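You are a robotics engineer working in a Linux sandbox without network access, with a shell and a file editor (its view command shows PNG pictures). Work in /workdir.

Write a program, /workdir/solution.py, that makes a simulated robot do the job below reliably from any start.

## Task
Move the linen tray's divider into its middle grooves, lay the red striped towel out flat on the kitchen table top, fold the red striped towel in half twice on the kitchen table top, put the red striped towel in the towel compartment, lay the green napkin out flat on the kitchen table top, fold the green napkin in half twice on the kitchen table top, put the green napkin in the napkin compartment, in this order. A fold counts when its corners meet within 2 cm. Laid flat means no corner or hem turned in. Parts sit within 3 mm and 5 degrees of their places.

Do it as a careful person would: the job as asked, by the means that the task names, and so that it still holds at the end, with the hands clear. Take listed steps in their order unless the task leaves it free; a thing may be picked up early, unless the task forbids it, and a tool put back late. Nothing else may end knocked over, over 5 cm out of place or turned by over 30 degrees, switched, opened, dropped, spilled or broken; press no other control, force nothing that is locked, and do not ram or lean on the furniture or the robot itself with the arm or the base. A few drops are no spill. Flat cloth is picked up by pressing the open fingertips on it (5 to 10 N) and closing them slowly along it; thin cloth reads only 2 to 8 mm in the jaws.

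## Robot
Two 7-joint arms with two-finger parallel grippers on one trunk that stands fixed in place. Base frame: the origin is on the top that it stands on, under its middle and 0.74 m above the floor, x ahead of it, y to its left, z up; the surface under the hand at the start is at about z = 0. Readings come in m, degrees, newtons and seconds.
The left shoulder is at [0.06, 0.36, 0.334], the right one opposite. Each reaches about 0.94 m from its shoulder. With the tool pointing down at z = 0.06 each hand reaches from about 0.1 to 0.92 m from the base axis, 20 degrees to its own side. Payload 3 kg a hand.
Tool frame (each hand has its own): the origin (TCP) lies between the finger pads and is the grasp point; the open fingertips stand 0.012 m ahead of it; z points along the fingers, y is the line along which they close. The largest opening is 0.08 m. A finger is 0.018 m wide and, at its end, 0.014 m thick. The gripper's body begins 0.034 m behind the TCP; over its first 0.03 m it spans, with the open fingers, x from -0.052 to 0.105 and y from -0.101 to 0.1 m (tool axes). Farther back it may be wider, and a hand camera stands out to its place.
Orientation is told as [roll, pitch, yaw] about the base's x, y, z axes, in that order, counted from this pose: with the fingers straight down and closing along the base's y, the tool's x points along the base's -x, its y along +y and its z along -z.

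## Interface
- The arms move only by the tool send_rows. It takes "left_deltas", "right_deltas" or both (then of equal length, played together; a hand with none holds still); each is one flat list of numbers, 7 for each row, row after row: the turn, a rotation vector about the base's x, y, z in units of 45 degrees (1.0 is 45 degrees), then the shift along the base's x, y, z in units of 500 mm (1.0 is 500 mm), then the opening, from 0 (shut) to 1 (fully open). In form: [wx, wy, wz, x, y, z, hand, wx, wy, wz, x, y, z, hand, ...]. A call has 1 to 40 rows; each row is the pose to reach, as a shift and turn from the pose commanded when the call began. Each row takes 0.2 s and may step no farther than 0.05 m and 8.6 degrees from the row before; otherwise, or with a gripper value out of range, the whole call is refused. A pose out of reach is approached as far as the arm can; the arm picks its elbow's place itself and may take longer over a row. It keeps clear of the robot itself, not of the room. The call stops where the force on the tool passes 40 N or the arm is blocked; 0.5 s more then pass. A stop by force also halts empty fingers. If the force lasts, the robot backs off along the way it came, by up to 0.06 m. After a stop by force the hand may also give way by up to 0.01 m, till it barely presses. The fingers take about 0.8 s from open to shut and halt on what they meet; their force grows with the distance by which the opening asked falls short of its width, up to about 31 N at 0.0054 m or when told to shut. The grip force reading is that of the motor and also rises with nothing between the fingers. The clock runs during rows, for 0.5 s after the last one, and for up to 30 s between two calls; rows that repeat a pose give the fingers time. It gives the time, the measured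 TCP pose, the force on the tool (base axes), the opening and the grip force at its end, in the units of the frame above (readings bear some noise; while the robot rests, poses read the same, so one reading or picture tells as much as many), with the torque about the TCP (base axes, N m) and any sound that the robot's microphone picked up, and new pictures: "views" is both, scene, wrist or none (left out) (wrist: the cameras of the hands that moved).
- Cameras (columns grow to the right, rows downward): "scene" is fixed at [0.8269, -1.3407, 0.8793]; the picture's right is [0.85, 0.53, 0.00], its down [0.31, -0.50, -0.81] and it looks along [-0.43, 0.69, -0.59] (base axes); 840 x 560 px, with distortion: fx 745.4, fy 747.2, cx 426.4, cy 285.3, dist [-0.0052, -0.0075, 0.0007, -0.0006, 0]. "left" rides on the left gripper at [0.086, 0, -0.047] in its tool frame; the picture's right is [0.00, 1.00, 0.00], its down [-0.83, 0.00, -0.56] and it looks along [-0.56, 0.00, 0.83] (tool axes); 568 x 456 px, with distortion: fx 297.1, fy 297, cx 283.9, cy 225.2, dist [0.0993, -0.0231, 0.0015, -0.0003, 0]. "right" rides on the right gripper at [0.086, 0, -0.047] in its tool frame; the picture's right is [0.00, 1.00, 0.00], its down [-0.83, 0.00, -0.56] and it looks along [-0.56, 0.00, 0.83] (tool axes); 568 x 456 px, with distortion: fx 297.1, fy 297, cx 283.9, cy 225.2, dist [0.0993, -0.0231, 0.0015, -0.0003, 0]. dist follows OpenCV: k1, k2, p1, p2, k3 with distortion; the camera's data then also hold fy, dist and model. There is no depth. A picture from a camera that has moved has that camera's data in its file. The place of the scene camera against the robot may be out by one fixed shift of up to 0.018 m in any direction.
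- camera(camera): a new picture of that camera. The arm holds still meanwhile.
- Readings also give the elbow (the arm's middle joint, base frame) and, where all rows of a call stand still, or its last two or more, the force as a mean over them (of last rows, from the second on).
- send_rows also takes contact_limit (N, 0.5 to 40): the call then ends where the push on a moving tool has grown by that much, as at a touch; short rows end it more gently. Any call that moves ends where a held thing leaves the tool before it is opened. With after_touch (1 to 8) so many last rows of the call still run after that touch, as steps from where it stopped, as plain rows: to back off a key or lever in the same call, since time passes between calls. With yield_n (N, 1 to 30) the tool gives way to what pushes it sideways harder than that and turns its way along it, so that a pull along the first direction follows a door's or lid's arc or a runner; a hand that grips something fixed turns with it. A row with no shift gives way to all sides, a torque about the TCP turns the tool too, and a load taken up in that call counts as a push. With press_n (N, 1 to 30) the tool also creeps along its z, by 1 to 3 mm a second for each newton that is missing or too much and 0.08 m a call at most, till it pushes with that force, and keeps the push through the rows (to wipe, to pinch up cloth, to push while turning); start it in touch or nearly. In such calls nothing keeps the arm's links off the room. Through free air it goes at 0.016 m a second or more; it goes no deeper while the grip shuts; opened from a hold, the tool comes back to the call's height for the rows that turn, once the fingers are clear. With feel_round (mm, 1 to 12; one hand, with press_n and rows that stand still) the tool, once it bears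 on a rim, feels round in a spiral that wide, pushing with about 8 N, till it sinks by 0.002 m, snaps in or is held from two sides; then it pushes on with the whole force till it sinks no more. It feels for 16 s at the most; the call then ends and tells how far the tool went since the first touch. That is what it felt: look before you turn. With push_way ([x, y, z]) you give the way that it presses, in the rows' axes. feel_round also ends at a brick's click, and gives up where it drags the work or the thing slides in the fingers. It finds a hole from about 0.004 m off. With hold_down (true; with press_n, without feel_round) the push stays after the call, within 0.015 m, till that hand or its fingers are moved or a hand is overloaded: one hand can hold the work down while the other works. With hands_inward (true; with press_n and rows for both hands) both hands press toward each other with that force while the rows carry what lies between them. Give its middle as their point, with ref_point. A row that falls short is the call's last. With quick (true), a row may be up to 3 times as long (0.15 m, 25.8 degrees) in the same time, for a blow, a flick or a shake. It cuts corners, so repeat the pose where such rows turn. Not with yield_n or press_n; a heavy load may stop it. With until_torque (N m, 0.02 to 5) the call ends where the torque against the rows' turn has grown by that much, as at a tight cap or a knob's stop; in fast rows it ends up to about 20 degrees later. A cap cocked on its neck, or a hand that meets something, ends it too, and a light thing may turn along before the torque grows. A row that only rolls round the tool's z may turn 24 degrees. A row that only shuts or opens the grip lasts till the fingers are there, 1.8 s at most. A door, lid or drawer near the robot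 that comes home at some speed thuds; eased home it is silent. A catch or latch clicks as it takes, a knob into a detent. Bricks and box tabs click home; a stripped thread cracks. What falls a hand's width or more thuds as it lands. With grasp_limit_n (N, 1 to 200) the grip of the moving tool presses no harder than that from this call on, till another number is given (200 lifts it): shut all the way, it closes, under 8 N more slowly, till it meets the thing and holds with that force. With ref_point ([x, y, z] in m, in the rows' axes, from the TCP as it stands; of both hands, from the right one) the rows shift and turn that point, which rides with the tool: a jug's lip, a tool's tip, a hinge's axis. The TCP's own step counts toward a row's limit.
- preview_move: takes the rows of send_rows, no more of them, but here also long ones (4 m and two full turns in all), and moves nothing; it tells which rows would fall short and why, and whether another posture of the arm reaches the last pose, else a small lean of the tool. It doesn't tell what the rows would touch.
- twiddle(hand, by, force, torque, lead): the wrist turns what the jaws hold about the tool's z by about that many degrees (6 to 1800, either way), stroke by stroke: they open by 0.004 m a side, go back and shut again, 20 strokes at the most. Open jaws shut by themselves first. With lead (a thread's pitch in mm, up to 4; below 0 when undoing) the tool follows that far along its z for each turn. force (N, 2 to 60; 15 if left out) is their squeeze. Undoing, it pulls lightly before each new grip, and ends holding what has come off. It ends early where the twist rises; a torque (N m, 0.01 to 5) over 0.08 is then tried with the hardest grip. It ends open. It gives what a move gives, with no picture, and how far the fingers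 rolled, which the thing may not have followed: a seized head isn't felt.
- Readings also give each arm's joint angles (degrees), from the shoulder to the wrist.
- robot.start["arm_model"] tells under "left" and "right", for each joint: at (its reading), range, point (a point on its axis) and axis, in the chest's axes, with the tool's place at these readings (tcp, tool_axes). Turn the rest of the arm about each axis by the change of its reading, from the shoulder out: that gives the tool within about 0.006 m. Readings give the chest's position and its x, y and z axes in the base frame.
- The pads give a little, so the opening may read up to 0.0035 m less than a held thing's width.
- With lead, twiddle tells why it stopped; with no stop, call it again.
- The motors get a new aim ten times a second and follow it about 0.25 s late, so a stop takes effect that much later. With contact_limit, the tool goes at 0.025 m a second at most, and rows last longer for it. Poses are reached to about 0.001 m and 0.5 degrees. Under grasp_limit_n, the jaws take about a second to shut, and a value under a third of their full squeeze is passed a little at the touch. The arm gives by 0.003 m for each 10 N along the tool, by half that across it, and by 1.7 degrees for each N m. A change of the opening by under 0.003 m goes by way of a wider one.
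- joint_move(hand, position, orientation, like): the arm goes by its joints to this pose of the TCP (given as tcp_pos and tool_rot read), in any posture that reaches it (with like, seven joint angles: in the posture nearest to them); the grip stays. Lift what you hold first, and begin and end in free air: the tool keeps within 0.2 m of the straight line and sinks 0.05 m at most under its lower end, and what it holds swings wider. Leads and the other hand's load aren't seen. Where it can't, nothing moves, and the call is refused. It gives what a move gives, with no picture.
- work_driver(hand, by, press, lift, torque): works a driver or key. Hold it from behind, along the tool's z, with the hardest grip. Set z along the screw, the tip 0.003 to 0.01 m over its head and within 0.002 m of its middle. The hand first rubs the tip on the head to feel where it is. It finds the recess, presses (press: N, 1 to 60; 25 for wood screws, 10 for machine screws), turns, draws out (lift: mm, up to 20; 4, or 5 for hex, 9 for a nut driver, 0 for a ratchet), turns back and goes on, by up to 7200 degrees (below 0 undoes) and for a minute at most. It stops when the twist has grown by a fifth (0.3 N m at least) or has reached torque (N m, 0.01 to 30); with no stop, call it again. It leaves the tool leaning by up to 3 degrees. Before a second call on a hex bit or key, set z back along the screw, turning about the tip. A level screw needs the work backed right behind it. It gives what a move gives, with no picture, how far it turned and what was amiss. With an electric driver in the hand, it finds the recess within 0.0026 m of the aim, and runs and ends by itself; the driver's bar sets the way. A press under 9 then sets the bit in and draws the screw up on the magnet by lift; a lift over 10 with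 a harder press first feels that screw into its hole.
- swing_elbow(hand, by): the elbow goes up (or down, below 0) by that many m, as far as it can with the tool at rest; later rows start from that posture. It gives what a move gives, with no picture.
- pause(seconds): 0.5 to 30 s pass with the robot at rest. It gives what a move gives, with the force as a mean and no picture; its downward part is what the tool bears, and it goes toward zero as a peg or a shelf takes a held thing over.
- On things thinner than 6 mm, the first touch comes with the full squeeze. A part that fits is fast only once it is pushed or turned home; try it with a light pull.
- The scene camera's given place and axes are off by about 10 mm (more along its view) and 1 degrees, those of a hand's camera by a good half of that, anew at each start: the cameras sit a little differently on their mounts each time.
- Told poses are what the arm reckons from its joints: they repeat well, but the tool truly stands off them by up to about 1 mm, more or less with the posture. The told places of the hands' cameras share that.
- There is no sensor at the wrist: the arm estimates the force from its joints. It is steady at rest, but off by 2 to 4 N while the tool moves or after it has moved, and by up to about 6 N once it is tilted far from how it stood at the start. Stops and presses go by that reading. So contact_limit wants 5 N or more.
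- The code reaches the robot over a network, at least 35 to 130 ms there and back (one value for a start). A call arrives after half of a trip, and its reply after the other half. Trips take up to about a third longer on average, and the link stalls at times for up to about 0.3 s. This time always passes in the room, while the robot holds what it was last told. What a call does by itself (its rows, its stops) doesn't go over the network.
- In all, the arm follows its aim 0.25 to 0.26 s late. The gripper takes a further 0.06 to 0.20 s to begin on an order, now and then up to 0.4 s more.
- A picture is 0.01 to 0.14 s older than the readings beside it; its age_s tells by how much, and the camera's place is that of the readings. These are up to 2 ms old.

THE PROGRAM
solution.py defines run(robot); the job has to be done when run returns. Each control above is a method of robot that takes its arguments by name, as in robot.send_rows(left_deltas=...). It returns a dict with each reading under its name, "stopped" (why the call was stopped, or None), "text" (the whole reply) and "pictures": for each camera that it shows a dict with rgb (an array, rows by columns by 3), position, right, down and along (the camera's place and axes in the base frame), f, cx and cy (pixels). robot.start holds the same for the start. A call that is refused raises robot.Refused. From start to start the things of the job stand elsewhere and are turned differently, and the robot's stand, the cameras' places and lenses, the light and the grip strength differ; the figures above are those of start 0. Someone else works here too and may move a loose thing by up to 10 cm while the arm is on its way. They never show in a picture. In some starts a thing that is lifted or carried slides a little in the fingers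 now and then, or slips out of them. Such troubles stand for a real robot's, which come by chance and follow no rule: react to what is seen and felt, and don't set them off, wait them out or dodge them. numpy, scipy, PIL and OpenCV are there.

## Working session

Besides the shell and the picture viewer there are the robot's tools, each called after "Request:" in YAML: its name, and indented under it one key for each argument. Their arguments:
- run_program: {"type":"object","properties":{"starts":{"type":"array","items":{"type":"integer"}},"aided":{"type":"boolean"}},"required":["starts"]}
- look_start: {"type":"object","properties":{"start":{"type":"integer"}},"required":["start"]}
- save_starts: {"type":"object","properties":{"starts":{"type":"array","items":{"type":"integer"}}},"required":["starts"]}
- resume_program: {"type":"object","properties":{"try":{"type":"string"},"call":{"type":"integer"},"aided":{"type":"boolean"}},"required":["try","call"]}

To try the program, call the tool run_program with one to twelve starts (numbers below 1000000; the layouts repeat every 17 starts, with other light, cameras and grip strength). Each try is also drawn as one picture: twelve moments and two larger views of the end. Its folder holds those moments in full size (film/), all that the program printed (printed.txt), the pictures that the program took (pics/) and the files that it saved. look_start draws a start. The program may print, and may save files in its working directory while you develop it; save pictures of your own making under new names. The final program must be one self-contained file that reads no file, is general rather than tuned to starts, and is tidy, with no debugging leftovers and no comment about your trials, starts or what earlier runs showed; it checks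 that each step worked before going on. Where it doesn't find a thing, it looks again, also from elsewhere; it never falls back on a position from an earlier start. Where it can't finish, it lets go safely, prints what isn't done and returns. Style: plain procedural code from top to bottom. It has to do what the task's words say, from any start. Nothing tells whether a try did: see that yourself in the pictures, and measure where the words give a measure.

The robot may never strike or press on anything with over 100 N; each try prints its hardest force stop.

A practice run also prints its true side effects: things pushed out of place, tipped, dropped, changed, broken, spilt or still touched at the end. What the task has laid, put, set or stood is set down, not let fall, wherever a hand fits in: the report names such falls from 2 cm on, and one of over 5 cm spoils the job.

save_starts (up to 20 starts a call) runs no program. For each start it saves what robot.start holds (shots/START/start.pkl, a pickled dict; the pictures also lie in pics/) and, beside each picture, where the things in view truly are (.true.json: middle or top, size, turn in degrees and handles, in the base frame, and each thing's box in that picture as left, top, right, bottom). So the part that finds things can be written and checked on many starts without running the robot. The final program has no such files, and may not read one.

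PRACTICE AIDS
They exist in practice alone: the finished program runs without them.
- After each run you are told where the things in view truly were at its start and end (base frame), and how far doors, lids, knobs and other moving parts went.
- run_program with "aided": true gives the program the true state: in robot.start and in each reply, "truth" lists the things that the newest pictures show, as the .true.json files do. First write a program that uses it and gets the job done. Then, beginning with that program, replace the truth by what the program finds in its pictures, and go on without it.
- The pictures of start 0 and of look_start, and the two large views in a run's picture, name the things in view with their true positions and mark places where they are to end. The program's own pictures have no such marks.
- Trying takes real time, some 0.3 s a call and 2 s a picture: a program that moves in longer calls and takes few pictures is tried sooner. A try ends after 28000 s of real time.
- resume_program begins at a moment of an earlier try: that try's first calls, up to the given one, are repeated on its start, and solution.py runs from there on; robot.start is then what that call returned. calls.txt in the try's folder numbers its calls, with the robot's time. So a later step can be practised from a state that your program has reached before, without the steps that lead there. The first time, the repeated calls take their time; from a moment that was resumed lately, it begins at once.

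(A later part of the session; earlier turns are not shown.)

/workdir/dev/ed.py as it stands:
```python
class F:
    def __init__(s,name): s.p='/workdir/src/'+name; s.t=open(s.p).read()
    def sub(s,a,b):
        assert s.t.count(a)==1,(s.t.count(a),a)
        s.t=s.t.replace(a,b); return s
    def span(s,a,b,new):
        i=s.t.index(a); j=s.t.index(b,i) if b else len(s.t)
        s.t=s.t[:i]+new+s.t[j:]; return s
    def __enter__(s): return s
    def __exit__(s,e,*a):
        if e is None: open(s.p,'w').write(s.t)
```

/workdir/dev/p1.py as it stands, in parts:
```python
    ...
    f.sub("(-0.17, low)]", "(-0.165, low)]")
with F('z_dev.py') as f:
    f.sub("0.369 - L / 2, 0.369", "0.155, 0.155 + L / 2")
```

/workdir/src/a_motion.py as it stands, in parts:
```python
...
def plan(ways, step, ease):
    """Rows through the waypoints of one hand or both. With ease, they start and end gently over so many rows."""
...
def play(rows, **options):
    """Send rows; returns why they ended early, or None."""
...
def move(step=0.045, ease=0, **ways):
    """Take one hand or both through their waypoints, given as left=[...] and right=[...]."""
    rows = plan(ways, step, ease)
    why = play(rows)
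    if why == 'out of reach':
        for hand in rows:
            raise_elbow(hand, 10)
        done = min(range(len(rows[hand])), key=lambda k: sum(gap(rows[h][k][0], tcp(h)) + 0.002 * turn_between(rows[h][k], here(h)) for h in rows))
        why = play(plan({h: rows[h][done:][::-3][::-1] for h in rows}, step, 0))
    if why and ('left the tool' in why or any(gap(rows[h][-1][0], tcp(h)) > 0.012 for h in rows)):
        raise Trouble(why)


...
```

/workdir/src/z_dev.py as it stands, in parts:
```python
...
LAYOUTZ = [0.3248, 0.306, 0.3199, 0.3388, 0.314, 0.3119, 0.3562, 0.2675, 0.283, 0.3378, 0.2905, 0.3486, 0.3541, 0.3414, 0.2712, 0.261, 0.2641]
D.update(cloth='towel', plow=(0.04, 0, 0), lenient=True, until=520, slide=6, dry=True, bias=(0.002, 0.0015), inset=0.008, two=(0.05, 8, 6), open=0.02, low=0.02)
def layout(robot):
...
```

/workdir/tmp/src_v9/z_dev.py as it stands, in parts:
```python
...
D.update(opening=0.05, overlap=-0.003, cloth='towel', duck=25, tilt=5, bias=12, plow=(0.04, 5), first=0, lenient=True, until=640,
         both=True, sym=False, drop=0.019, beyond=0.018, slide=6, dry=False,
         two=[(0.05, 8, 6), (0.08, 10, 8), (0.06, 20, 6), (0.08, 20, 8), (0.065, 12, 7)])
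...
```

```bash
cd /workdir/dev; python - <<'E'
from ed import F
with F('a_motion.py') as f:
    f.sub("""    rows = plan(ways, step, ease)
    why = play(rows)
    if why == 'out of reach':""", """    rows = plan(ways, step, ease)
    why = play(rows)
    if why and 'in row 1 ' in why and 'left the tool' not in why:  # a push that was left over from the last call
        rows = plan(ways, step, ease)
        why = play(rows)
    if why == 'out of reach':""")
with F('z_dev.py') as f:
    f.sub("dry=True", "dry=False")
    f.sub("until=520", "until=540")
E
cd ..; ./build.sh; python -c "import ast;ast.parse(open('solution.py').read())"; cat dev/f.py
```

```text
1635 solution.py
import o,sys,glob,numpy as np
from o import *
# fold quality table from the find pictures: f.py run
run=int(sys.argv[1]); lo=float(sys.argv[2]) if len(sys.argv)>2 else 0
for k in range(17):
    fs=sorted(glob.glob(f'/workdir/runs/{run:03d}_start{k}/s*.pkl')); prev=''
    for f in fs:
        tag=f.split('_')[-1][:-4]
        if tag=='find' and prev=='lefthung':
            d=load(f)
            for cloth in('towel','napkin'):
                c,op=truth(cloth)
                if op is None or c[:,1].min()<0.03: continue
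                sh=see_cloth(d['pic'],cloth,box_round(bench(),0.33)); r=rectangle_of(sh)
                Dm=np.linalg.norm(c[:,None]-c[None],axis=2)*1000
                g=min([(max(Dm[0,1],Dm[2,3]),(Dm[0,1],Dm[2,3])),(max(Dm[0,3],Dm[1,2]),(Dm[0,3],Dm[1,2]))])[1] if op>0.4 else (Dm.max(),)
                print(k,f.split('/')[-1][:4],cloth[0],op,'gap',np.round(g).astype(int).tolist(),'LxD',round(r['length']*1000),round(r['depth']*1000),'miss',np.round(r['missing']*1000).astype(int).tolist(),'stray',round(r['stray']*1000),(c*1000).astype(int).tolist().__str__().replace(' ',''))
        if tag!='hover': prev=f.split('_')[-2]+tag
```

Request:
run_program:
  starts: [0,1,2,3,4,5,6,7,8,9,10,11]
  aided: true

```text
start 0: the program ran to its end; ended at 585 s after 295 calls; force stops 0; side effects: green napkin is still touched; picture: runs/016_start0/film.png
truly, at the start (base frame, m): tray divider middle [0.243, -0.097, 0.045], turned 90.0 degrees; red striped towel middle [0.242, -0.696, 0.016], its own corners [[0.243, -0.768, 0.003], [0.321, -0.677, 0.001], [0.282, -0.594, 0.01], [0.106, -0.653, 0.002]], 27% lying open; towel compartment top [0.457, -0.097, 0.006], turned 90.0 degrees; green napkin middle [0.517, -0.743, 0.021], its own corners [[0.494, -0.744, 0.001], [0.532, -0.615, 0.001], [0.465, -0.693, 0.001], [0.52, -0.891, 0.002]], 24% lying open; napkin compartment top [0.249, -0.097, 0.006], turned 90.0 degrees; linen tray middle [0.353, -0.097, 0.028], turned 90.0 degrees
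truly, at the end (base frame, m): tray divider middle [0.353, -0.096, 0.045], turned 90.0 degrees; red striped towel middle [0.455, -0.103, 0.01], its own corners [[0.504, -0.222, 0.015], [0.545, -0.184, 0.022], [0.528, -0.206, 0.007], [0.519, -0.204, 0.007]], 28% lying open; kitchen table top top [0.198, -0.182, 0.0], turned 90.0 degrees; towel compartment top [0.457, -0.097, 0.006], turned 90.0 degrees; green napkin middle [0.445, 0.327, 0.254], its own corners [[0.448, 0.202, 0.377], [0.465, 0.207, 0.099], [0.48, 0.457, 0.157], [0.446, 0.434, 0.384]], 13% lying open; napkin compartment top [0.249, -0.097, 0.006], turned 90.0 degrees

start 1: the program ran to its end; ended at 545 s after 252 calls; force stops 0; side effects: none; picture: runs/016_start1/film.png
truly, at the start (base frame, m): tray divider middle [0.243, -0.097, 0.045], turned 90.0 degrees; red striped towel middle [0.225, -0.643, 0.02], its own corners [[0.232, -0.697, 0.001], [0.302, -0.623, 0.001], [0.263, -0.549, 0.004], [0.102, -0.661, 0.001]], 26% lying open; towel compartment top [0.457, -0.097, 0.006], turned 90.0 degrees; green napkin middle [0.451, -0.733, 0.02], its own corners [[0.429, -0.718, 0.001], [0.467, -0.613, 0.001], [0.404, -0.693, 0.011], [0.468, -0.877, 0.001]], 18% lying open; napkin compartment top [0.249, -0.097, 0.006], turned 90.0 degrees; linen tray middle [0.353, -0.097, 0.028], turned 90.0 degrees
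truly, at the end (base frame, m): tray divider middle [0.243, -0.097, 0.045], turned 90.0 degrees; red striped towel middle [0.225, -0.643, 0.02], its own corners [[0.232, -0.697, 0.001], [0.302, -0.623, 0.001], [0.263, -0.549, 0.004], [0.102, -0.661, 0.001]], 26% lying open; towel compartment top [0.457, -0.097, 0.006], turned 90.0 degrees; green napkin middle [0.363, 0.257, 0.006], its own corners [[0.301, 0.455, 0.011], [0.3, 0.161, 0.008], [0.55, 0.187, 0.001], [0.253, 0.173, 0.011]], 38% lying open; napkin compartment top [0.249, -0.097, 0.006], turned 90.0 degrees; linen tray middle [0.353, -0.097, 0.028], turned 90.0 degrees

start 2: the program ran to its end; ended at 586 s after 304 calls; force stops 0; side effects: red towel is still touched; picture: runs/016_start2/film.png
truly, at the start (base frame, m): tray divider middle [0.243, -0.097, 0.045], turned 90.0 degrees; red striped towel middle [0.224, -0.733, 0.021], its own corners [[0.272, -0.824, 0.003], [0.265, -0.71, 0.002], [0.262, -0.61, 0.001], [0.102, -0.802, 0.001]], 27% lying open; kitchen table top top [0.198, -0.182, 0.0], turned 90.0 degrees; towel compartment top [0.457, -0.097, 0.006], turned 90.0 degrees; green napkin middle [0.517, -0.711, 0.022], its own corners [[0.496, -0.722, 0.003], [0.533, -0.599, 0.001], [0.48, -0.676, 0.001], [0.491, -0.859, 0.002]], 24% lying open; napkin compartment top [0.249, -0.097, 0.006], turned 90.0 degrees; linen tray middle [0.353, -0.097, 0.028], turned 90.0 degrees
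truly, at the end (base frame, m): tray divider middle [0.353, -0.097, 0.045], turned 90.0 degrees; red striped towel middle [0.479, 0.09, 0.078], its own corners [[0.448, 0.145, 0.001], [0.54, 0.205, 0.002], [0.434, 0.005, 0.024], [0.454, -0.008, 0.27]], 27% lying open; kitchen table top top [0.198, -0.182, 0.0], turned 90.0 degrees; towel compartment top [0.457, -0.097, 0.006], turned 90.0 degrees; green napkin middle [0.517, -0.711, 0.022], its own corners [[0.496, -0.722, 0.003], [0.533, -0.599, 0.001], [0.48, -0.676, 0.001], [0.491, -0.859, 0.002]], 24% lying open; napkin compartment top [0.249, -0.097, 0.006], turned 90.0 degrees; linen tray middle [0.353, -0.097, 0.028], turned 90.0 degrees

start 3: the program ran to its end; ended at 547 s after 243 calls; force stops 0; side effects: none; picture: runs/016_start3/film.png
truly, at the start (base frame, m): tray divider middle [0.243, -0.097, 0.045], turned 90.0 degrees; red striped towel middle [0.198, -0.708, 0.018], its own corners [[0.206, -0.763, 0.001], [0.273, -0.662, 0.001], [0.196, -0.601, 0.001], [0.033, -0.769, 0.002]], 30% lying open; towel compartment top [0.457, -0.097, 0.006], turned 90.0 degrees; green napkin middle [0.507, -0.746, 0.018], its own corners [[0.48, -0.727, 0.001], [0.501, -0.607, 0.001], [0.464, -0.699, 0.024], [0.555, -0.888, 0.003]], 21% lying open; napkin compartment top [0.249, -0.097, 0.006], turned 90.0 degrees; linen tray middle [0.353, -0.097, 0.028], turned 90.0 degrees
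truly, at the end (base frame, m): tray divider middle [0.243, -0.097, 0.045], turned 90.0 degrees; red striped towel middle [0.198, -0.708, 0.018], its own corners [[0.206, -0.763, 0.001], [0.273, -0.662, 0.001], [0.196, -0.601, 0.001], [0.033, -0.769, 0.002]], 30% lying open; towel compartment top [0.457, -0.097, 0.006], turned 90.0 degrees; green napkin middle [0.426, 0.322, 0.002], its own corners [[0.286, 0.479, 0.021], [0.585, 0.473, 0.012], [0.586, 0.155, 0.001], [0.294, 0.172, 0.021]], 95% lying open; napkin compartment top [0.249, -0.097, 0.006], turned 90.0 degrees; linen tray middle [0.353, -0.097, 0.028], turned 90.0 degrees

start 4: the program ran to its end; ended at 585 s after 284 calls; force stops 3, the hardest at 40 N; side effects: red towel is still touched; picture: runs/016_start4/film.png
truly, at the start (base frame, m): tray divider middle [0.243, -0.097, 0.045], turned 90.0 degrees; red striped towel middle [0.161, -0.679, 0.021], its own corners [[0.186, -0.796, 0.011], [0.218, -0.662, 0.001], [0.224, -0.55, 0.001], [0.007, -0.657, 0.001]], 27% lying open; towel compartment top [0.457, -0.097, 0.006], turned 90.0 degrees; green napkin middle [0.46, -0.648, 0.025], its own corners [[0.423, -0.663, 0.001], [0.419, -0.552, 0.001], [0.415, -0.633, 0.049], [0.516, -0.65, 0.001]], 17% lying open; napkin compartment top [0.249, -0.097, 0.006], turned 90.0 degrees; linen tray middle [0.353, -0.097, 0.028], turned 90.0 degrees
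truly, at the end (base frame, m): tray divider middle [0.243, -0.097, 0.045], turned 90.0 degrees; red striped towel middle [0.376, 0.395, 0.007], its own corners [[0.521, 0.267, 0.001], [0.228, 0.191, 0.016], [0.518, 0.399, 0.001], [0.409, 0.604, 0.016]], 53% lying open; towel compartment top [0.457, -0.097, 0.006], turned 90.0 degrees; green napkin middle [0.463, -0.647, 0.025], its own corners [[0.423, -0.663, 0.001], [0.42, -0.55, 0.001], [0.447, -0.635, 0.069], [0.516, -0.65, 0.001]], 17% lying open; napkin compartment top [0.249, -0.097, 0.006], turned 90.0 degrees; linen tray middle [0.353, -0.097, 0.028], turned 90.0 degrees

start 5: the program ran to its end; ended at 586 s after 272 calls; force stops 2, the hardest at 40 N; side effects: green napkin is still touched; picture: runs/016_start5/film.png
truly, at the start (base frame, m): tray divider middle [0.243, -0.097, 0.045], turned 90.0 degrees; red striped towel middle [0.226, -0.686, 0.02], its own corners [[0.218, -0.763, 0.001], [0.294, -0.673, 0.002], [0.276, -0.601, 0.001], [0.064, -0.698, 0.001]], 28% lying open; green napkin middle [0.497, -0.721, 0.023], its own corners [[0.471, -0.701, 0.001], [0.52, -0.604, 0.001], [0.446, -0.659, 0.001], [0.486, -0.852, 0.001]], 20% lying open; linen tray middle [0.353, -0.097, 0.028], turned 90.0 degrees
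truly, at the end (base frame, m): tray divider middle [0.243, -0.097, 0.045], turned 90.0 degrees; red striped towel middle [0.226, -0.686, 0.02], its own corners [[0.218, -0.763, 0.001], [0.294, -0.673, 0.002], [0.276, -0.601, 0.001], [0.064, -0.698, 0.001]], 28% lying open; towel compartment top [0.457, -0.097, 0.006], turned 90.0 degrees; green napkin middle [0.647, 0.332, -0.024], its own corners [[0.61, 0.434, 0.089], [0.662, 0.489, -0.128], [0.661, 0.194, -0.187], [0.668, 0.186, 0.058]], 11% lying open; linen tray middle [0.353, -0.097, 0.028], turned 90.0 degrees

start 6: the program ran to its end; ended at 587 s after 279 calls; force stops 1, the hardest at 40 N; side effects: red towel is still touched; picture: runs/016_start6/film.png
truly, at the start (base frame, m): tray divider middle [0.243, -0.097, 0.045], turned 90.0 degrees; red striped towel middle [0.222, -0.716, 0.016], its own corners [[0.248, -0.799, 0.001], [0.307, -0.679, 0.001], [0.227, -0.609, 0.007], [0.049, -0.738, 0.003]], 30% lying open; towel compartment top [0.457, -0.097, 0.006], turned 90.0 degrees; green napkin middle [0.451, -0.733, 0.02], its own corners [[0.429, -0.718, 0.001], [0.467, -0.613, 0.001], [0.404, -0.693, 0.011], [0.468, -0.877, 0.001]], 18% lying open; napkin compartment top [0.249, -0.097, 0.006], turned 90.0 degrees; linen tray middle [0.353, -0.097, 0.028], turned 90.0 degrees
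truly, at the end (base frame, m): tray divider middle [0.243, -0.097, 0.045], turned 90.0 degrees; red striped towel middle [0.373, 0.365, 0.007], its own corners [[0.443, 0.599, 0.043], [0.575, 0.371, 0.001], [0.218, 0.158, 0.021], [0.455, 0.26, 0.001]], 54% lying open; towel compartment top [0.457, -0.097, 0.006], turned 90.0 degrees; green napkin middle [0.451, -0.733, 0.02], its own corners [[0.429, -0.718, 0.001], [0.467, -0.613, 0.001], [0.404, -0.693, 0.011], [0.468, -0.877, 0.001]], 18% lying open; napkin compartment top [0.249, -0.097, 0.006], turned 90.0 degrees; linen tray middle [0.353, -0.097, 0.028], turned 90.0 degrees

start 7: the program ran to its end; ended at 585 s after 252 calls; force stops 3, the hardest at 40 N; side effects: green napkin is still touched; picture: runs/016_start7/film.png
truly, at the start (base frame, m): tray divider middle [0.243, -0.097, 0.045], turned 90.0 degrees; red striped towel middle [0.181, -0.701, 0.018], its own corners [[0.2, -0.785, 0.004], [0.24, -0.661, 0.001], [0.173, -0.59, 0.003], [0.014, -0.75, 0.001]], 30% lying open; towel compartment top [0.457, -0.097, 0.006], turned 90.0 degrees; green napkin middle [0.481, -0.708, 0.024], its own corners [[0.439, -0.716, 0.001], [0.438, -0.601, 0.001], [0.449, -0.694, 0.057], [0.508, -0.817, 0.001]], 17% lying open; napkin compartment top [0.249, -0.097, 0.006], turned 90.0 degrees; linen tray middle [0.353, -0.097, 0.028], turned 90.0 degrees
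truly, at the end (base frame, m): tray divider middle [0.243, -0.097, 0.045], turned 90.0 degrees; red striped towel middle [0.181, -0.701, 0.018], its own corners [[0.2, -0.785, 0.004], [0.24, -0.661, 0.001], [0.173, -0.59, 0.003], [0.014, -0.75, 0.001]], 30% lying open; towel compartment top [0.457, -0.097, 0.006], turned 90.0 degrees; green napkin middle [0.437, 0.34, 0.006], its own corners [[0.581, 0.383, 0.001], [0.332, 0.437, 0.029], [0.29, 0.196, 0.015], [0.595, 0.202, 0.001]], 69% lying open; napkin compartment top [0.249, -0.097, 0.006], turned 90.0 degrees; linen tray middle [0.353, -0.097, 0.028], turned 90.0 degrees

start 8: the program ran to its end; ended at 566 s after 295 calls; force stops 1, the hardest at 40 N; side effects: none; picture: runs/016_start8/film.png
truly, at the start (base frame, m): tray divider middle [0.243, -0.097, 0.045], turned 90.0 degrees; red striped towel middle [0.178, -0.674, 0.016], its own corners [[0.197, -0.75, 0.001], [0.277, -0.643, 0.001], [0.192, -0.558, 0.015], [0.015, -0.692, 0.001]], 32% lying open; towel compartment top [0.457, -0.097, 0.006], turned 90.0 degrees; green napkin middle [0.502, -0.695, 0.024], its own corners [[0.468, -0.682, 0.001], [0.519, -0.575, 0.001], [0.452, -0.665, 0.035], [0.508, -0.843, 0.001]], 19% lying open; napkin compartment top [0.249, -0.097, 0.006], turned 90.0 degrees; linen tray middle [0.353, -0.097, 0.028], turned 90.0 degrees
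truly, at the end (base frame, m): tray divider middle [0.354, -0.096, 0.045], turned 90.0 degrees; red striped towel middle [0.454, -0.106, 0.011], its own corners [[0.529, -0.209, 0.011], [0.505, -0.22, 0.007], [0.526, -0.215, 0.009], [0.527, -0.21, 0.01]], 26% lying open; kitchen table top top [0.198, -0.182, 0.0], turned 90.0 degrees; towel compartment top [0.458, -0.097, 0.006], turned 90.0 degrees; green napkin middle [0.487, 0.227, 0.003], its own corners [[0.553, 0.142, 0.001], [0.586, 0.176, 0.001], [0.553, 0.141, 0.002], [0.552, 0.142, 0.01]], 27% lying open; napkin compartment top [0.25, -0.097, 0.006], turned 90.0 degrees; linen tray middle [0.354, -0.097, 0.028], turned 90.0 degrees

start 9: the program ran to its end; ended at 553 s after 274 calls; force stops 0; side effects: none; picture: runs/016_start9/film.png
truly, at the start (base frame, m): tray divider middle [0.243, -0.097, 0.045], turned 90.0 degrees; red striped towel middle [0.22, -0.716, 0.021], its own corners [[0.228, -0.819, 0.008], [0.294, -0.709, 0.002], [0.269, -0.61, 0.006], [0.09, -0.738, 0.001]], 26% lying open; towel compartment top [0.457, -0.097, 0.006], turned 90.0 degrees; green napkin middle [0.486, -0.739, 0.02], its own corners [[0.449, -0.729, 0.001], [0.48, -0.606, 0.001], [0.431, -0.697, 0.022], [0.529, -0.884, 0.001]], 18% lying open; napkin compartment top [0.249, -0.097, 0.006], turned 90.0 degrees; linen tray middle [0.353, -0.097, 0.028], turned 90.0 degrees
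truly, at the end (base frame, m): tray divider middle [0.243, -0.097, 0.045], turned 90.0 degrees; red striped towel middle [0.22, -0.716, 0.021], its own corners [[0.228, -0.819, 0.008], [0.294, -0.709, 0.002], [0.269, -0.61, 0.006], [0.09, -0.738, 0.001]], 26% lying open; towel compartment top [0.457, -0.097, 0.006], turned 90.0 degrees; green napkin middle [0.375, 0.308, 0.008], its own corners [[0.568, 0.24, 0.001], [0.288, 0.228, 0.009], [0.301, 0.449, 0.001], [0.309, 0.2, 0.003]], 39% lying open; napkin compartment top [0.249, -0.097, 0.006], turned 90.0 degrees; linen tray middle [0.353, -0.097, 0.028], turned 90.0 degrees

start 10: the program ran to its end; ended at 545 s after 269 calls; force stops 6, the hardest at 40 N; side effects: none; picture: runs/016_start10/film.png
truly, at the start (base frame, m): tray divider middle [0.243, -0.097, 0.045], turned 90.0 degrees; red striped towel middle [0.195, -0.642, 0.02], its own corners [[0.23, -0.735, 0.008], [0.247, -0.613, 0.001], [0.199, -0.528, 0.002], [0.029, -0.683, 0.002]], 30% lying open; towel compartment top [0.457, -0.097, 0.006], turned 90.0 degrees; green napkin middle [0.489, -0.682, 0.028], its own corners [[0.454, -0.665, 0.001], [0.514, -0.572, 0.001], [0.465, -0.617, 0.025], [0.543, -0.79, 0.006]], 17% lying open; napkin compartment top [0.249, -0.097, 0.006], turned 90.0 degrees; linen tray middle [0.353, -0.097, 0.028], turned 90.0 degrees
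truly, at the end (base frame, m): tray divider middle [0.243, -0.097, 0.045], turned 90.0 degrees; red striped towel middle [0.504, 0.3, -0.005], its own corners [[0.601, 0.088, -0.052], [0.358, 0.094, 0.014], [0.354, 0.52, 0.001], [0.623, 0.507, -0.052]], 84% lying open; towel compartment top [0.457, -0.097, 0.006], turned 90.0 degrees; green napkin middle [0.489, -0.682, 0.028], its own corners [[0.454, -0.665, 0.001], [0.514, -0.572, 0.001], [0.465, -0.617, 0.025], [0.543, -0.79, 0.006]], 17% lying open; napkin compartment top [0.249, -0.097, 0.006], turned 90.0 degrees; linen tray middle [0.353, -0.097, 0.028], turned 90.0 degrees

start 11: the program ran to its end; ended at 543 s after 301 calls; force stops 3, the hardest at 43 N; side effects: none; picture: runs/016_start11/film.png
truly, at the start (base frame, m): tray divider middle [0.243, -0.097, 0.045], turned 90.0 degrees; red striped towel middle [0.253, -0.695, 0.019], its own corners [[0.273, -0.785, 0.011], [0.331, -0.656, 0.001], [0.264, -0.584, 0.001], [0.13, -0.721, 0.015]], 28% lying open; towel compartment top [0.457, -0.097, 0.006], turned 90.0 degrees; green napkin middle [0.451, -0.733, 0.02], its own corners [[0.429, -0.718, 0.001], [0.467, -0.613, 0.001], [0.404, -0.693, 0.011], [0.468, -0.877, 0.001]], 18% lying open; napkin compartment top [0.249, -0.097, 0.006], turned 90.0 degrees; linen tray middle [0.353, -0.097, 0.028], turned 90.0 degrees
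truly, at the end (base frame, m): tray divider middle [0.243, -0.097, 0.045], turned 90.0 degrees; red striped towel middle [0.253, -0.695, 0.019], its own corners [[0.273, -0.785, 0.011], [0.331, -0.656, 0.001], [0.264, -0.584, 0.001], [0.13, -0.721, 0.015]], 28% lying open; towel compartment top [0.457, -0.097, 0.006], turned 90.0 degrees; green napkin middle [0.368, 0.251, 0.002], its own corners [[0.53, 0.118, 0.011], [0.257, 0.163, 0.001], [0.282, 0.456, 0.001], [0.285, 0.178, 0.017]], 50% lying open; napkin compartment top [0.249, -0.097, 0.006], turned 90.0 degrees; linen tray middle [0.353, -0.097, 0.028], turned 90.0 degrees
```

```bash
cd /workdir/dev; cat s.py; python s.py 16 0 1 2 3 4 5 6 7 8 9 10 11 2>&1 | cut -c1-1500
```

```text
import re,sys
# compact story: s.py run starts
run=sys.argv[1]
for k in sys.argv[2].split(','):
    t=open(f'/workdir/runs/{int(run):03d}_start{k}/log.txt').read()
    t=re.sub(r'\n(?!\[\d+s )',' ',t); t=re.sub(r'\s{2,}',' ',t); t=t.replace('np.float64','').replace(', ',',')
    out=[]
    for l in t.split('\n'):
        m=re.match(r'\[\d+s (\d+)\.\d c(\d+)\] +(.*)',l)
        if not m: continue
        c,n,b=m.groups(); w=b.split(' ')
        f=lambda x:x.replace('0.','.')
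        if w[0]=='lane': out.append(re.sub("[{}']",'',b[5:])[:90]+'\n ')
        elif w[0]=='SEAT': out.append('seat:'+w[-1])
        elif w[0]=='PINCH': out.append(w[2]+re.search(r' w(\S+)',b).group(1).replace('0.00','').replace('0.0','X') if w[1]=='ok' else w[2]+'miss')
        elif w[0]=='STATE': out.append(f'\n  {c}s[{w[1][0]} {w[-1]}]')
        elif w[0]=='HANG': out.append('hang'+f(w[1][:5]))
        elif w[0] in('HEM','NEXT'): out.append(w[0].lower()+w[1][:3]+({'True':'far','False':'near'}.get(w[2],'') if w[0]=='HEM' else ''))
        elif w[0]=='edge' and w[1]=='spot': out.append('e'+w[2][:3])
        elif w[0]=='TAUT': out.append('T'+f(w[1][:5]))
        elif w[0]=='TROUBLE': out.append('!'+re.sub(r' [LR] \[.*','',b[8:])[:70]+'!')
        elif w[0]=='!!' and 'as much as' not in b: out.append('('+('reach:'+re.sub(r'.*can: ','',b)[:60] if 'out of reach' in b else '40N' if 'at 40 N' in b else b[3:75])+')')
        elif w[0]=='Traceback': out.append('TB '+b[-50:])
        elif w[0] in('FOLD','TWO','PLOW','CARRY','PUT','STOWED','FETCH','RESHUT','hung','OUT','SLID'): out.append(w[0] if w[0]!='RESHUT' else '*')
        elif w[0].isupper() and w[0] not in('RECT','SPAN'): out.append(f(b[:40]))
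    L=' '.join(out).split('\n'); o2=[]; prev=None
    for l in L:
        key=re.sub(r'[\d.]+','',l)
        if key==prev and '!' in l: o2[-1]+='+'
        elif l.strip(): o2.append(l.replace('stopped in row','row').replace('the arm was blocked (arm near the other','BLOCKED').replace('the arm would meet','meet').replace('the held thing left the tool','LEFT TOOL'))
        prev=key
    print('==',k,'\n'.join(o2))
== 0 lane: 0,cloth: towel,two: [0.05,8,6],open: 0.02,low: 0.02,plow: [0.04,0,0]
  30s[N 0.27] e0.5 R22 hang.547 e0.9 L27 T.458 next0.8 R25 T.424 T.436 hung 
  139s[N 0.37] e0.1 L25 hang.484 e3.4 * R43 T.471 next3.1 RX133 * T.343 hung 
  256s[N 0.87] hem2.3far R25 L25 T.406 OUT 
  294s[N 0.8] SLID 
  310s[N 1.0] LENIENT 0 * R25 L25 FOLD FOLD 
  353s[1 0.5] R25 * L46 TWO R24 TWO RX149 TWO FOLD FOLD 
  411s[N 0.28] LENIENT 2 seat:yes R54 * L46 PLOW CARRY PUT STOWED 
  476s[N 0.24] e0.3 Rmiss 
  496s[N 0.26] e2.0 * R19 hang.378 e2.4 L25 T.336 next3.2 R21 TB ^^^^^^^^^^^^^^^^^^^^^^ SystemError: dev clock cap 
```

```bash
cd /workdir/dev; python s.py 16 1,2,3,4,5,6,7,8,9,10,11 2>&1 | cut -c1-330 | sed 's/TB .*clock cap/CAP/'
```

```text
== 1 lane: 1,cloth: napkin,two: [0.05,8,6],open: 0.02,low: 0.02,plow: [0.03,0,-6]
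  26s[N 0.18] e0.2 Rmiss 
  45s[N 0.2] e0.5 R25 hang.368 e0.4 L23 T.373 next3.2 R23 T.255 T.262 hung UNFLIP [-117.6,-35.2,105.2,89.7,24.9,114 
  170s[N 0.76] hem4.0far R21 L25 T.222 OUT 
  210s[N 0.66] SLID UNFLIP [131.0,-3.3,-111.5,9.5,-15.6,11 
  233s[N 0.77] hem6.5far R23 L28 T.228 OUT 
  270s[N 0.77] heminf e0.7 R23 hang.372 e1.5 * L21 T.388 next2.6 * R23 T.265 hung 
  386s[N 0.63] hem3.3far R21 L25 T.237 OUT 
  430s[N 0.71] heminf e0.6 R21 hang.393 e0.4 L16 T.437 next2.6 R28 T.284 hung
== 2 lane: 2,cloth: towel,two: [0.06,10,7],open: 0.05,low: 0.02,plow: [0.04,0,-12]
  23s[N 0.27] e0.6 R29 hang.381 e3.1 LX115 hang.490 e2.1 R18 T.511 next2.3 R25 T.387 hung 
  168s[N 0.84] hem2.0far R25 L25 T.405 OUT 
  204s[N 0.84] SLID 
  220s[0 1.0] R25 L25 FOLD FOLD 
  259s[1 0.51] R25 L25 TWO * R43 TWO FOLD FOLD 
  309s[2 0.26] seat:yes R47 * L22 PLOW !a pinch missed! 
  361s[2 0.26] * R65 * L22 PLOW !a pinch missed! 
  401s[N 0.26] LENIENT 2 R43 L25 PLOW !a pinch missed! 
  430s[N 0.26] e0.7 * R36 hang.211 e0.3 Lmiss e7.1 Lmiss e7.2 * L65 hang.314 e0.8 R25 hang.541 e0.8 CAP 
== 3 lane: 3,cloth: napkin,two: [0.06,10,7],open: 0.05,low: 0.02,plow: [0.04,0,0]
  26s[N 0.21] e0.4 * * R17 hang.479 e1.6 L22 T.446 next2.4 R22 T.235 T.238 hung UNFLIP [-82.5,35.3,114.5,14.5,-36.8,61. 
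  151s[N 0.67] hem3.2far R22 L28 T.206 OUT 
  186s[N 0.7] hem4.3near * * L28 R25 T.208 hung 
  240s[N 0.77] hem2.5far R2 LX118 T.241 OUT 
  281s[N 0.75] heminf e0.3 R22 hang.395 e1.4 * L31 T.365 next3.0 R22 T.240 hung 
  387s[N 0.65] hem2.8far R22 L2 T.294 OUT 
  426s[N 0.8] SLID 
  440s[0 0.95] (row 26 (left hand): BLOCKED a) !row 26 (left hand): BLOCKED! ++++++++
  541s[0 0.95] (row 26 (left hand): BLOCKED a) !row 26 (left hand): BLOCKED!
== 4 lane: 4,cloth: towel,two: [0.05,16,6],open: 0.02,low: 0.032,plow: [0.04,7,0]
  28s[N 0.27] e0.4 R2 (row 3 (right hand): LEFT TOOL; the command) !row 3 (right hand): LEFT TOOL; the comma! 
  66s[N 0.29] e0.4 R23 hang.461 e0.1 L27 hang.462 e1.7 R23 T.385 next0.9 R27 T.403 hung 
  205s[N 0.72] hem2.1far (40N) (40N) (40N) R23 L27 T.388 OUT 
  247s[N 0.88] SLID 
  263s[0 1.0] R27 L27 FOLD FOLD 
  302s[1 0.5] R51 L47 TWO FOLD FOLD 
  333s[2 0.27] e0.3 * R66 * hang.234 e2.6 L23 hang.453 e1.2 R27 T.438 nextinf !no second corner of the towel could be taken! 
  468s[N 0.26] e0.4 * L31 hang.353 e1.5 R23 hang.561 e1.1 * L23 T.487 CAP 
== 5 lane: 5,cloth: napkin,two: [0.05,16,6],open: 0.02,low: 0.032,plow: [0.04,0,-12]
  26s[N 0.2] e0.2 R21 hang.364 e0.4 L18 T.359 nextinf !no second corner of the napkin could be taken! 
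  112s[N 0.27] e1.0 R21 hang.344 e0.3 L21 hang.319 e0.3 R23 hang.406 e0.2 L21 T.350 next3.9 R21 T.245 hung 
  289s[N 0.52] e0.5 R21 hang.403 e0.7 * L31 T.378 next1.7 * R23 T.277 hung UNFLIP [-115.4,-4.8,99.4,89.4,29.2,116. 
  411s[N 0.31] e1.9 L23 hang.399 (reach:row 5 (row 5: meet the other arm; short by 0.0) (reach:row 1 (row 1: meet the other arm; short by 0.0) !out of reach! 
  468s[N 0.2] e0.5 R21 hang.365 e0.8 (40N) (40N) Lmiss e1.5 L23 T.354 next2.7 R23 T.265 CAP 
== 6 lane: 6,cloth: towel,two: [0.05,8,6],open: 0.02,low: 0.02,plow: [0.03,0,-6]
  27s[N 0.3] e1.0 (40N) R25 hang.479 e3.1 * L39 T.458 next2.1 R25 T.359 hung 
  142s[N 0.72] hem3.4far R39 L28 T.330 OUT 
  178s[N 0.66] heminf e1.3 L34 hang.454 e1.2 * R28 hang.418 e3.5 L59 T.406 next2.4 * R25 T.351 hung UNFLIP [-119.6,-32.5,109.0,89.5,22.6,113 
  336s[N 0.7] heminf e0.4 L34 hang.452 e0.4 R2 hang.520 e0.3 L28 T.453 next1.8 * R25 T.399 hung 
  475s[N 0.54] e0.4 R2 hang.467 e1.6 L31 hang.464 e5.0 * R28 T.446 CAP 
== 7 lane: 7,cloth: napkin,two: [0.05,8,6],open: 0.02,low: 0.02,plow: [0.04,0,0]
  24s[N 0.17] e0.6 R21 hang.413 e0.7 L17 T.411 next0.2 R19 T.301 hung UNFLIP [-75.9,44.2,11.3,139.1,-45.0,67. 
  125s[0 0.99] (row 24 (left hand): BLOCKED a) !row 24 (left hand): BLOCKED! +++++++++++++++++++++
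  378s[0 0.99] R21 L21 FOLD FOLD 
  412s[1 0.5] (40N) (40N) (40N) R21 L17 TWO (reach:row 1 (row 1: meet the other arm; short by 0.0) (reach:row 1 (row 1: meet the other arm; short by 0.0) (reach:row 3 (row 3: meet the other arm; short by 0.0) R29 TWO (reach:row 1 (row 1: meet the other arm; short by 0.0) (reach:row 1 (row 1: meet the other arm; short by 0.0) (re
  460s[N 0.47] e0.6 L25 hang.296 e0.4 * R21 hang.361 e0.3 L19 T.314 next3.8 R19 T.228 hung CAP 
== 8 lane: 8,cloth: towel,two: [0.06,10,7],open: 0.05,low: 0.02,plow: [0.04,0,0]
  28s[N 0.32] e0.4 R32 hang.469 e2.0 (40N) L35 T.414 T.432 next3.0 R24 T.359 hung 
  143s[N 0.86] hem2.3far R24 L24 T.409 OUT 
  184s[N 0.83] SLID 
  199s[0 1.0] R24 L24 FOLD FOLD 
  235s[1 0.51] R35 L42 TWO FOLD FOLD 
  268s[2 0.27] seat:yes * R42 * L46 PLOW CARRY PUT STOWED 
  336s[N 0.19] e0.4 R21 hang.365 e2.2 L21 T.402 next1.1 R21 T.292 hung UNFLIP [-75.3,45.6,11.1,139.1,-46.2,68. 
  444s[N 0.71] hem3.3far R21 L21 T.277 OUT 
  482s[N 0.9] LENIENT 0 SLID 
  498s[0 1.0] R21 L21 FOLD FOLD 
  536s[1 0.5] R38 L24 TWO FOLD FOLD
== 9 lane: 9,cloth: napkin,two: [0.06,10,7],open: 0.05,low: 0.02,plow: [0.04,0,-12]
  25s[N 0.18] e0.7 R19 hang.369 e0.5 L22 T.385 next2.8 * R22 T.29 hung UNFLIP [-78.1,4.1,111.6,139.4,-41.4,64. 
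  135s[N 0.76] hem1.7far * R22 L22 T.282 OUT 
  179s[N 0.76] SLID UNFLIP [-82.0,35.1,114.3,14.1,-36.7,61. 
  204s[N 0.91] hem4.6far * R19 L22 T.275 OUT 
  247s[N 0.8] SLID 
  264s[N 0.99] hem4.4far * R22 L96 * T.278 OUT 
  303s[N 0.77] SLID 
  319s[N 0.98] LENIENT 0 (row 25 (left hand): BLOCKED a) !row 25 (left hand): BLOCKED! 
  329s[N 0.98] hem4.6far RX108 * L19 T.280 T.289 OUT 
  377s[N 0.82] SLID 
  392s[N 0.98] LENIENT 0 (row 25 (left hand): BLOCKED a) !row 25 (left hand): BLOCKED! 
  404s[N 0.98] hem4.3far R89 L22 * T.332 !the cloth slipped out! 
  445s[N 0.19] e0.6 * R24 hang.433 e0.4 L26 T.359 next4.0 R29 T.218 hung
== 10 lane: 10,cloth: towel,two: [0.05,16,6],open: 0.02,low: 0.032,plow: [0.04,0,-12]
  26s[N 0.3] e0.7 (40N) (40N) (40N) Rmiss 
  46s[N 0.35] e0.8 (40N) (40N) (40N) R22 hang.513 e0.5 * L32 T.407 next0.6 R26 T.424 hung UNFLIP [-76.9,43.6,11.8,139.4,-44.1,66. 
  162s[N 0.49] e0.3 L22 hang.512 e1.3 R28 T.403 nextinf !no second corner of the towel could be taken! 
  251s[N 0.24] e0.6 * * R32 hang.453 e0.9 L32 hang.442 e0.6 R18 T.353 next2.4 * R24 T.439 hung 
  408s[N 0.55] e0.3 L2 hang.503 e2.2 R56 * T.478 next2.6 R24 T.372 T.376 hung 
  514s[N 0.89] hem2.3far R26 L28 T.402 OUT
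== 11 lane: 11,cloth: napkin,two: [0.05,16,6],open: 0.02,low: 0.032,plow: [0.04,7,0]
  26s[N 0.18] e0.2 R17 hang.458 e0.8 L2 T.423 next0.9 R2 T.277 hung UNFLIP [-81.0,36.4,113.6,14.0,-38.0,62. 
  128s[N 0.86] hem2.3far R2 L2 T.290 OUT 
  163s[N 0.83] SLID 
  178s[N 0.98] hem5.0far R2 L2 T.271 OUT 
  214s[N 0.84] SLID 
  228s[N 0.98] hem4.6far R2 L2 T.280 OUT 
  261s[N 0.84] SLID 
  277s[N 0.98] LENIENT 0 (row 26 (left hand): BLOCKED a) !row 26 (left hand): BLOCKED! 
  290s[N 0.98] hem5.9far R2 L2 T.266 OUT 
  325s[N 0.84] SLID 
  342s[N 0.98] LENIENT 0 R2 L2 FOLD FOLD 
  377s[1 0.49] (row 4 (left hand): the force on the tool passed its limit at ) (40N) (40N) R2 Lmiss TWO (reach:row 1 (row 1: meet the other arm; short by 0.0) (reach:row 1 (row 1: meet the other arm; short by 0.0) (reach:row 2 (row 2: meet the other arm; short by 0.0) RX109 TWO !the napkin is not in both hands! 
  413s[N 0.48] e0.4 L2 hang.308 e1.2 RX112 hang.418 e0.2 L2 T.462 next2.4 R27 T.274 hung
```

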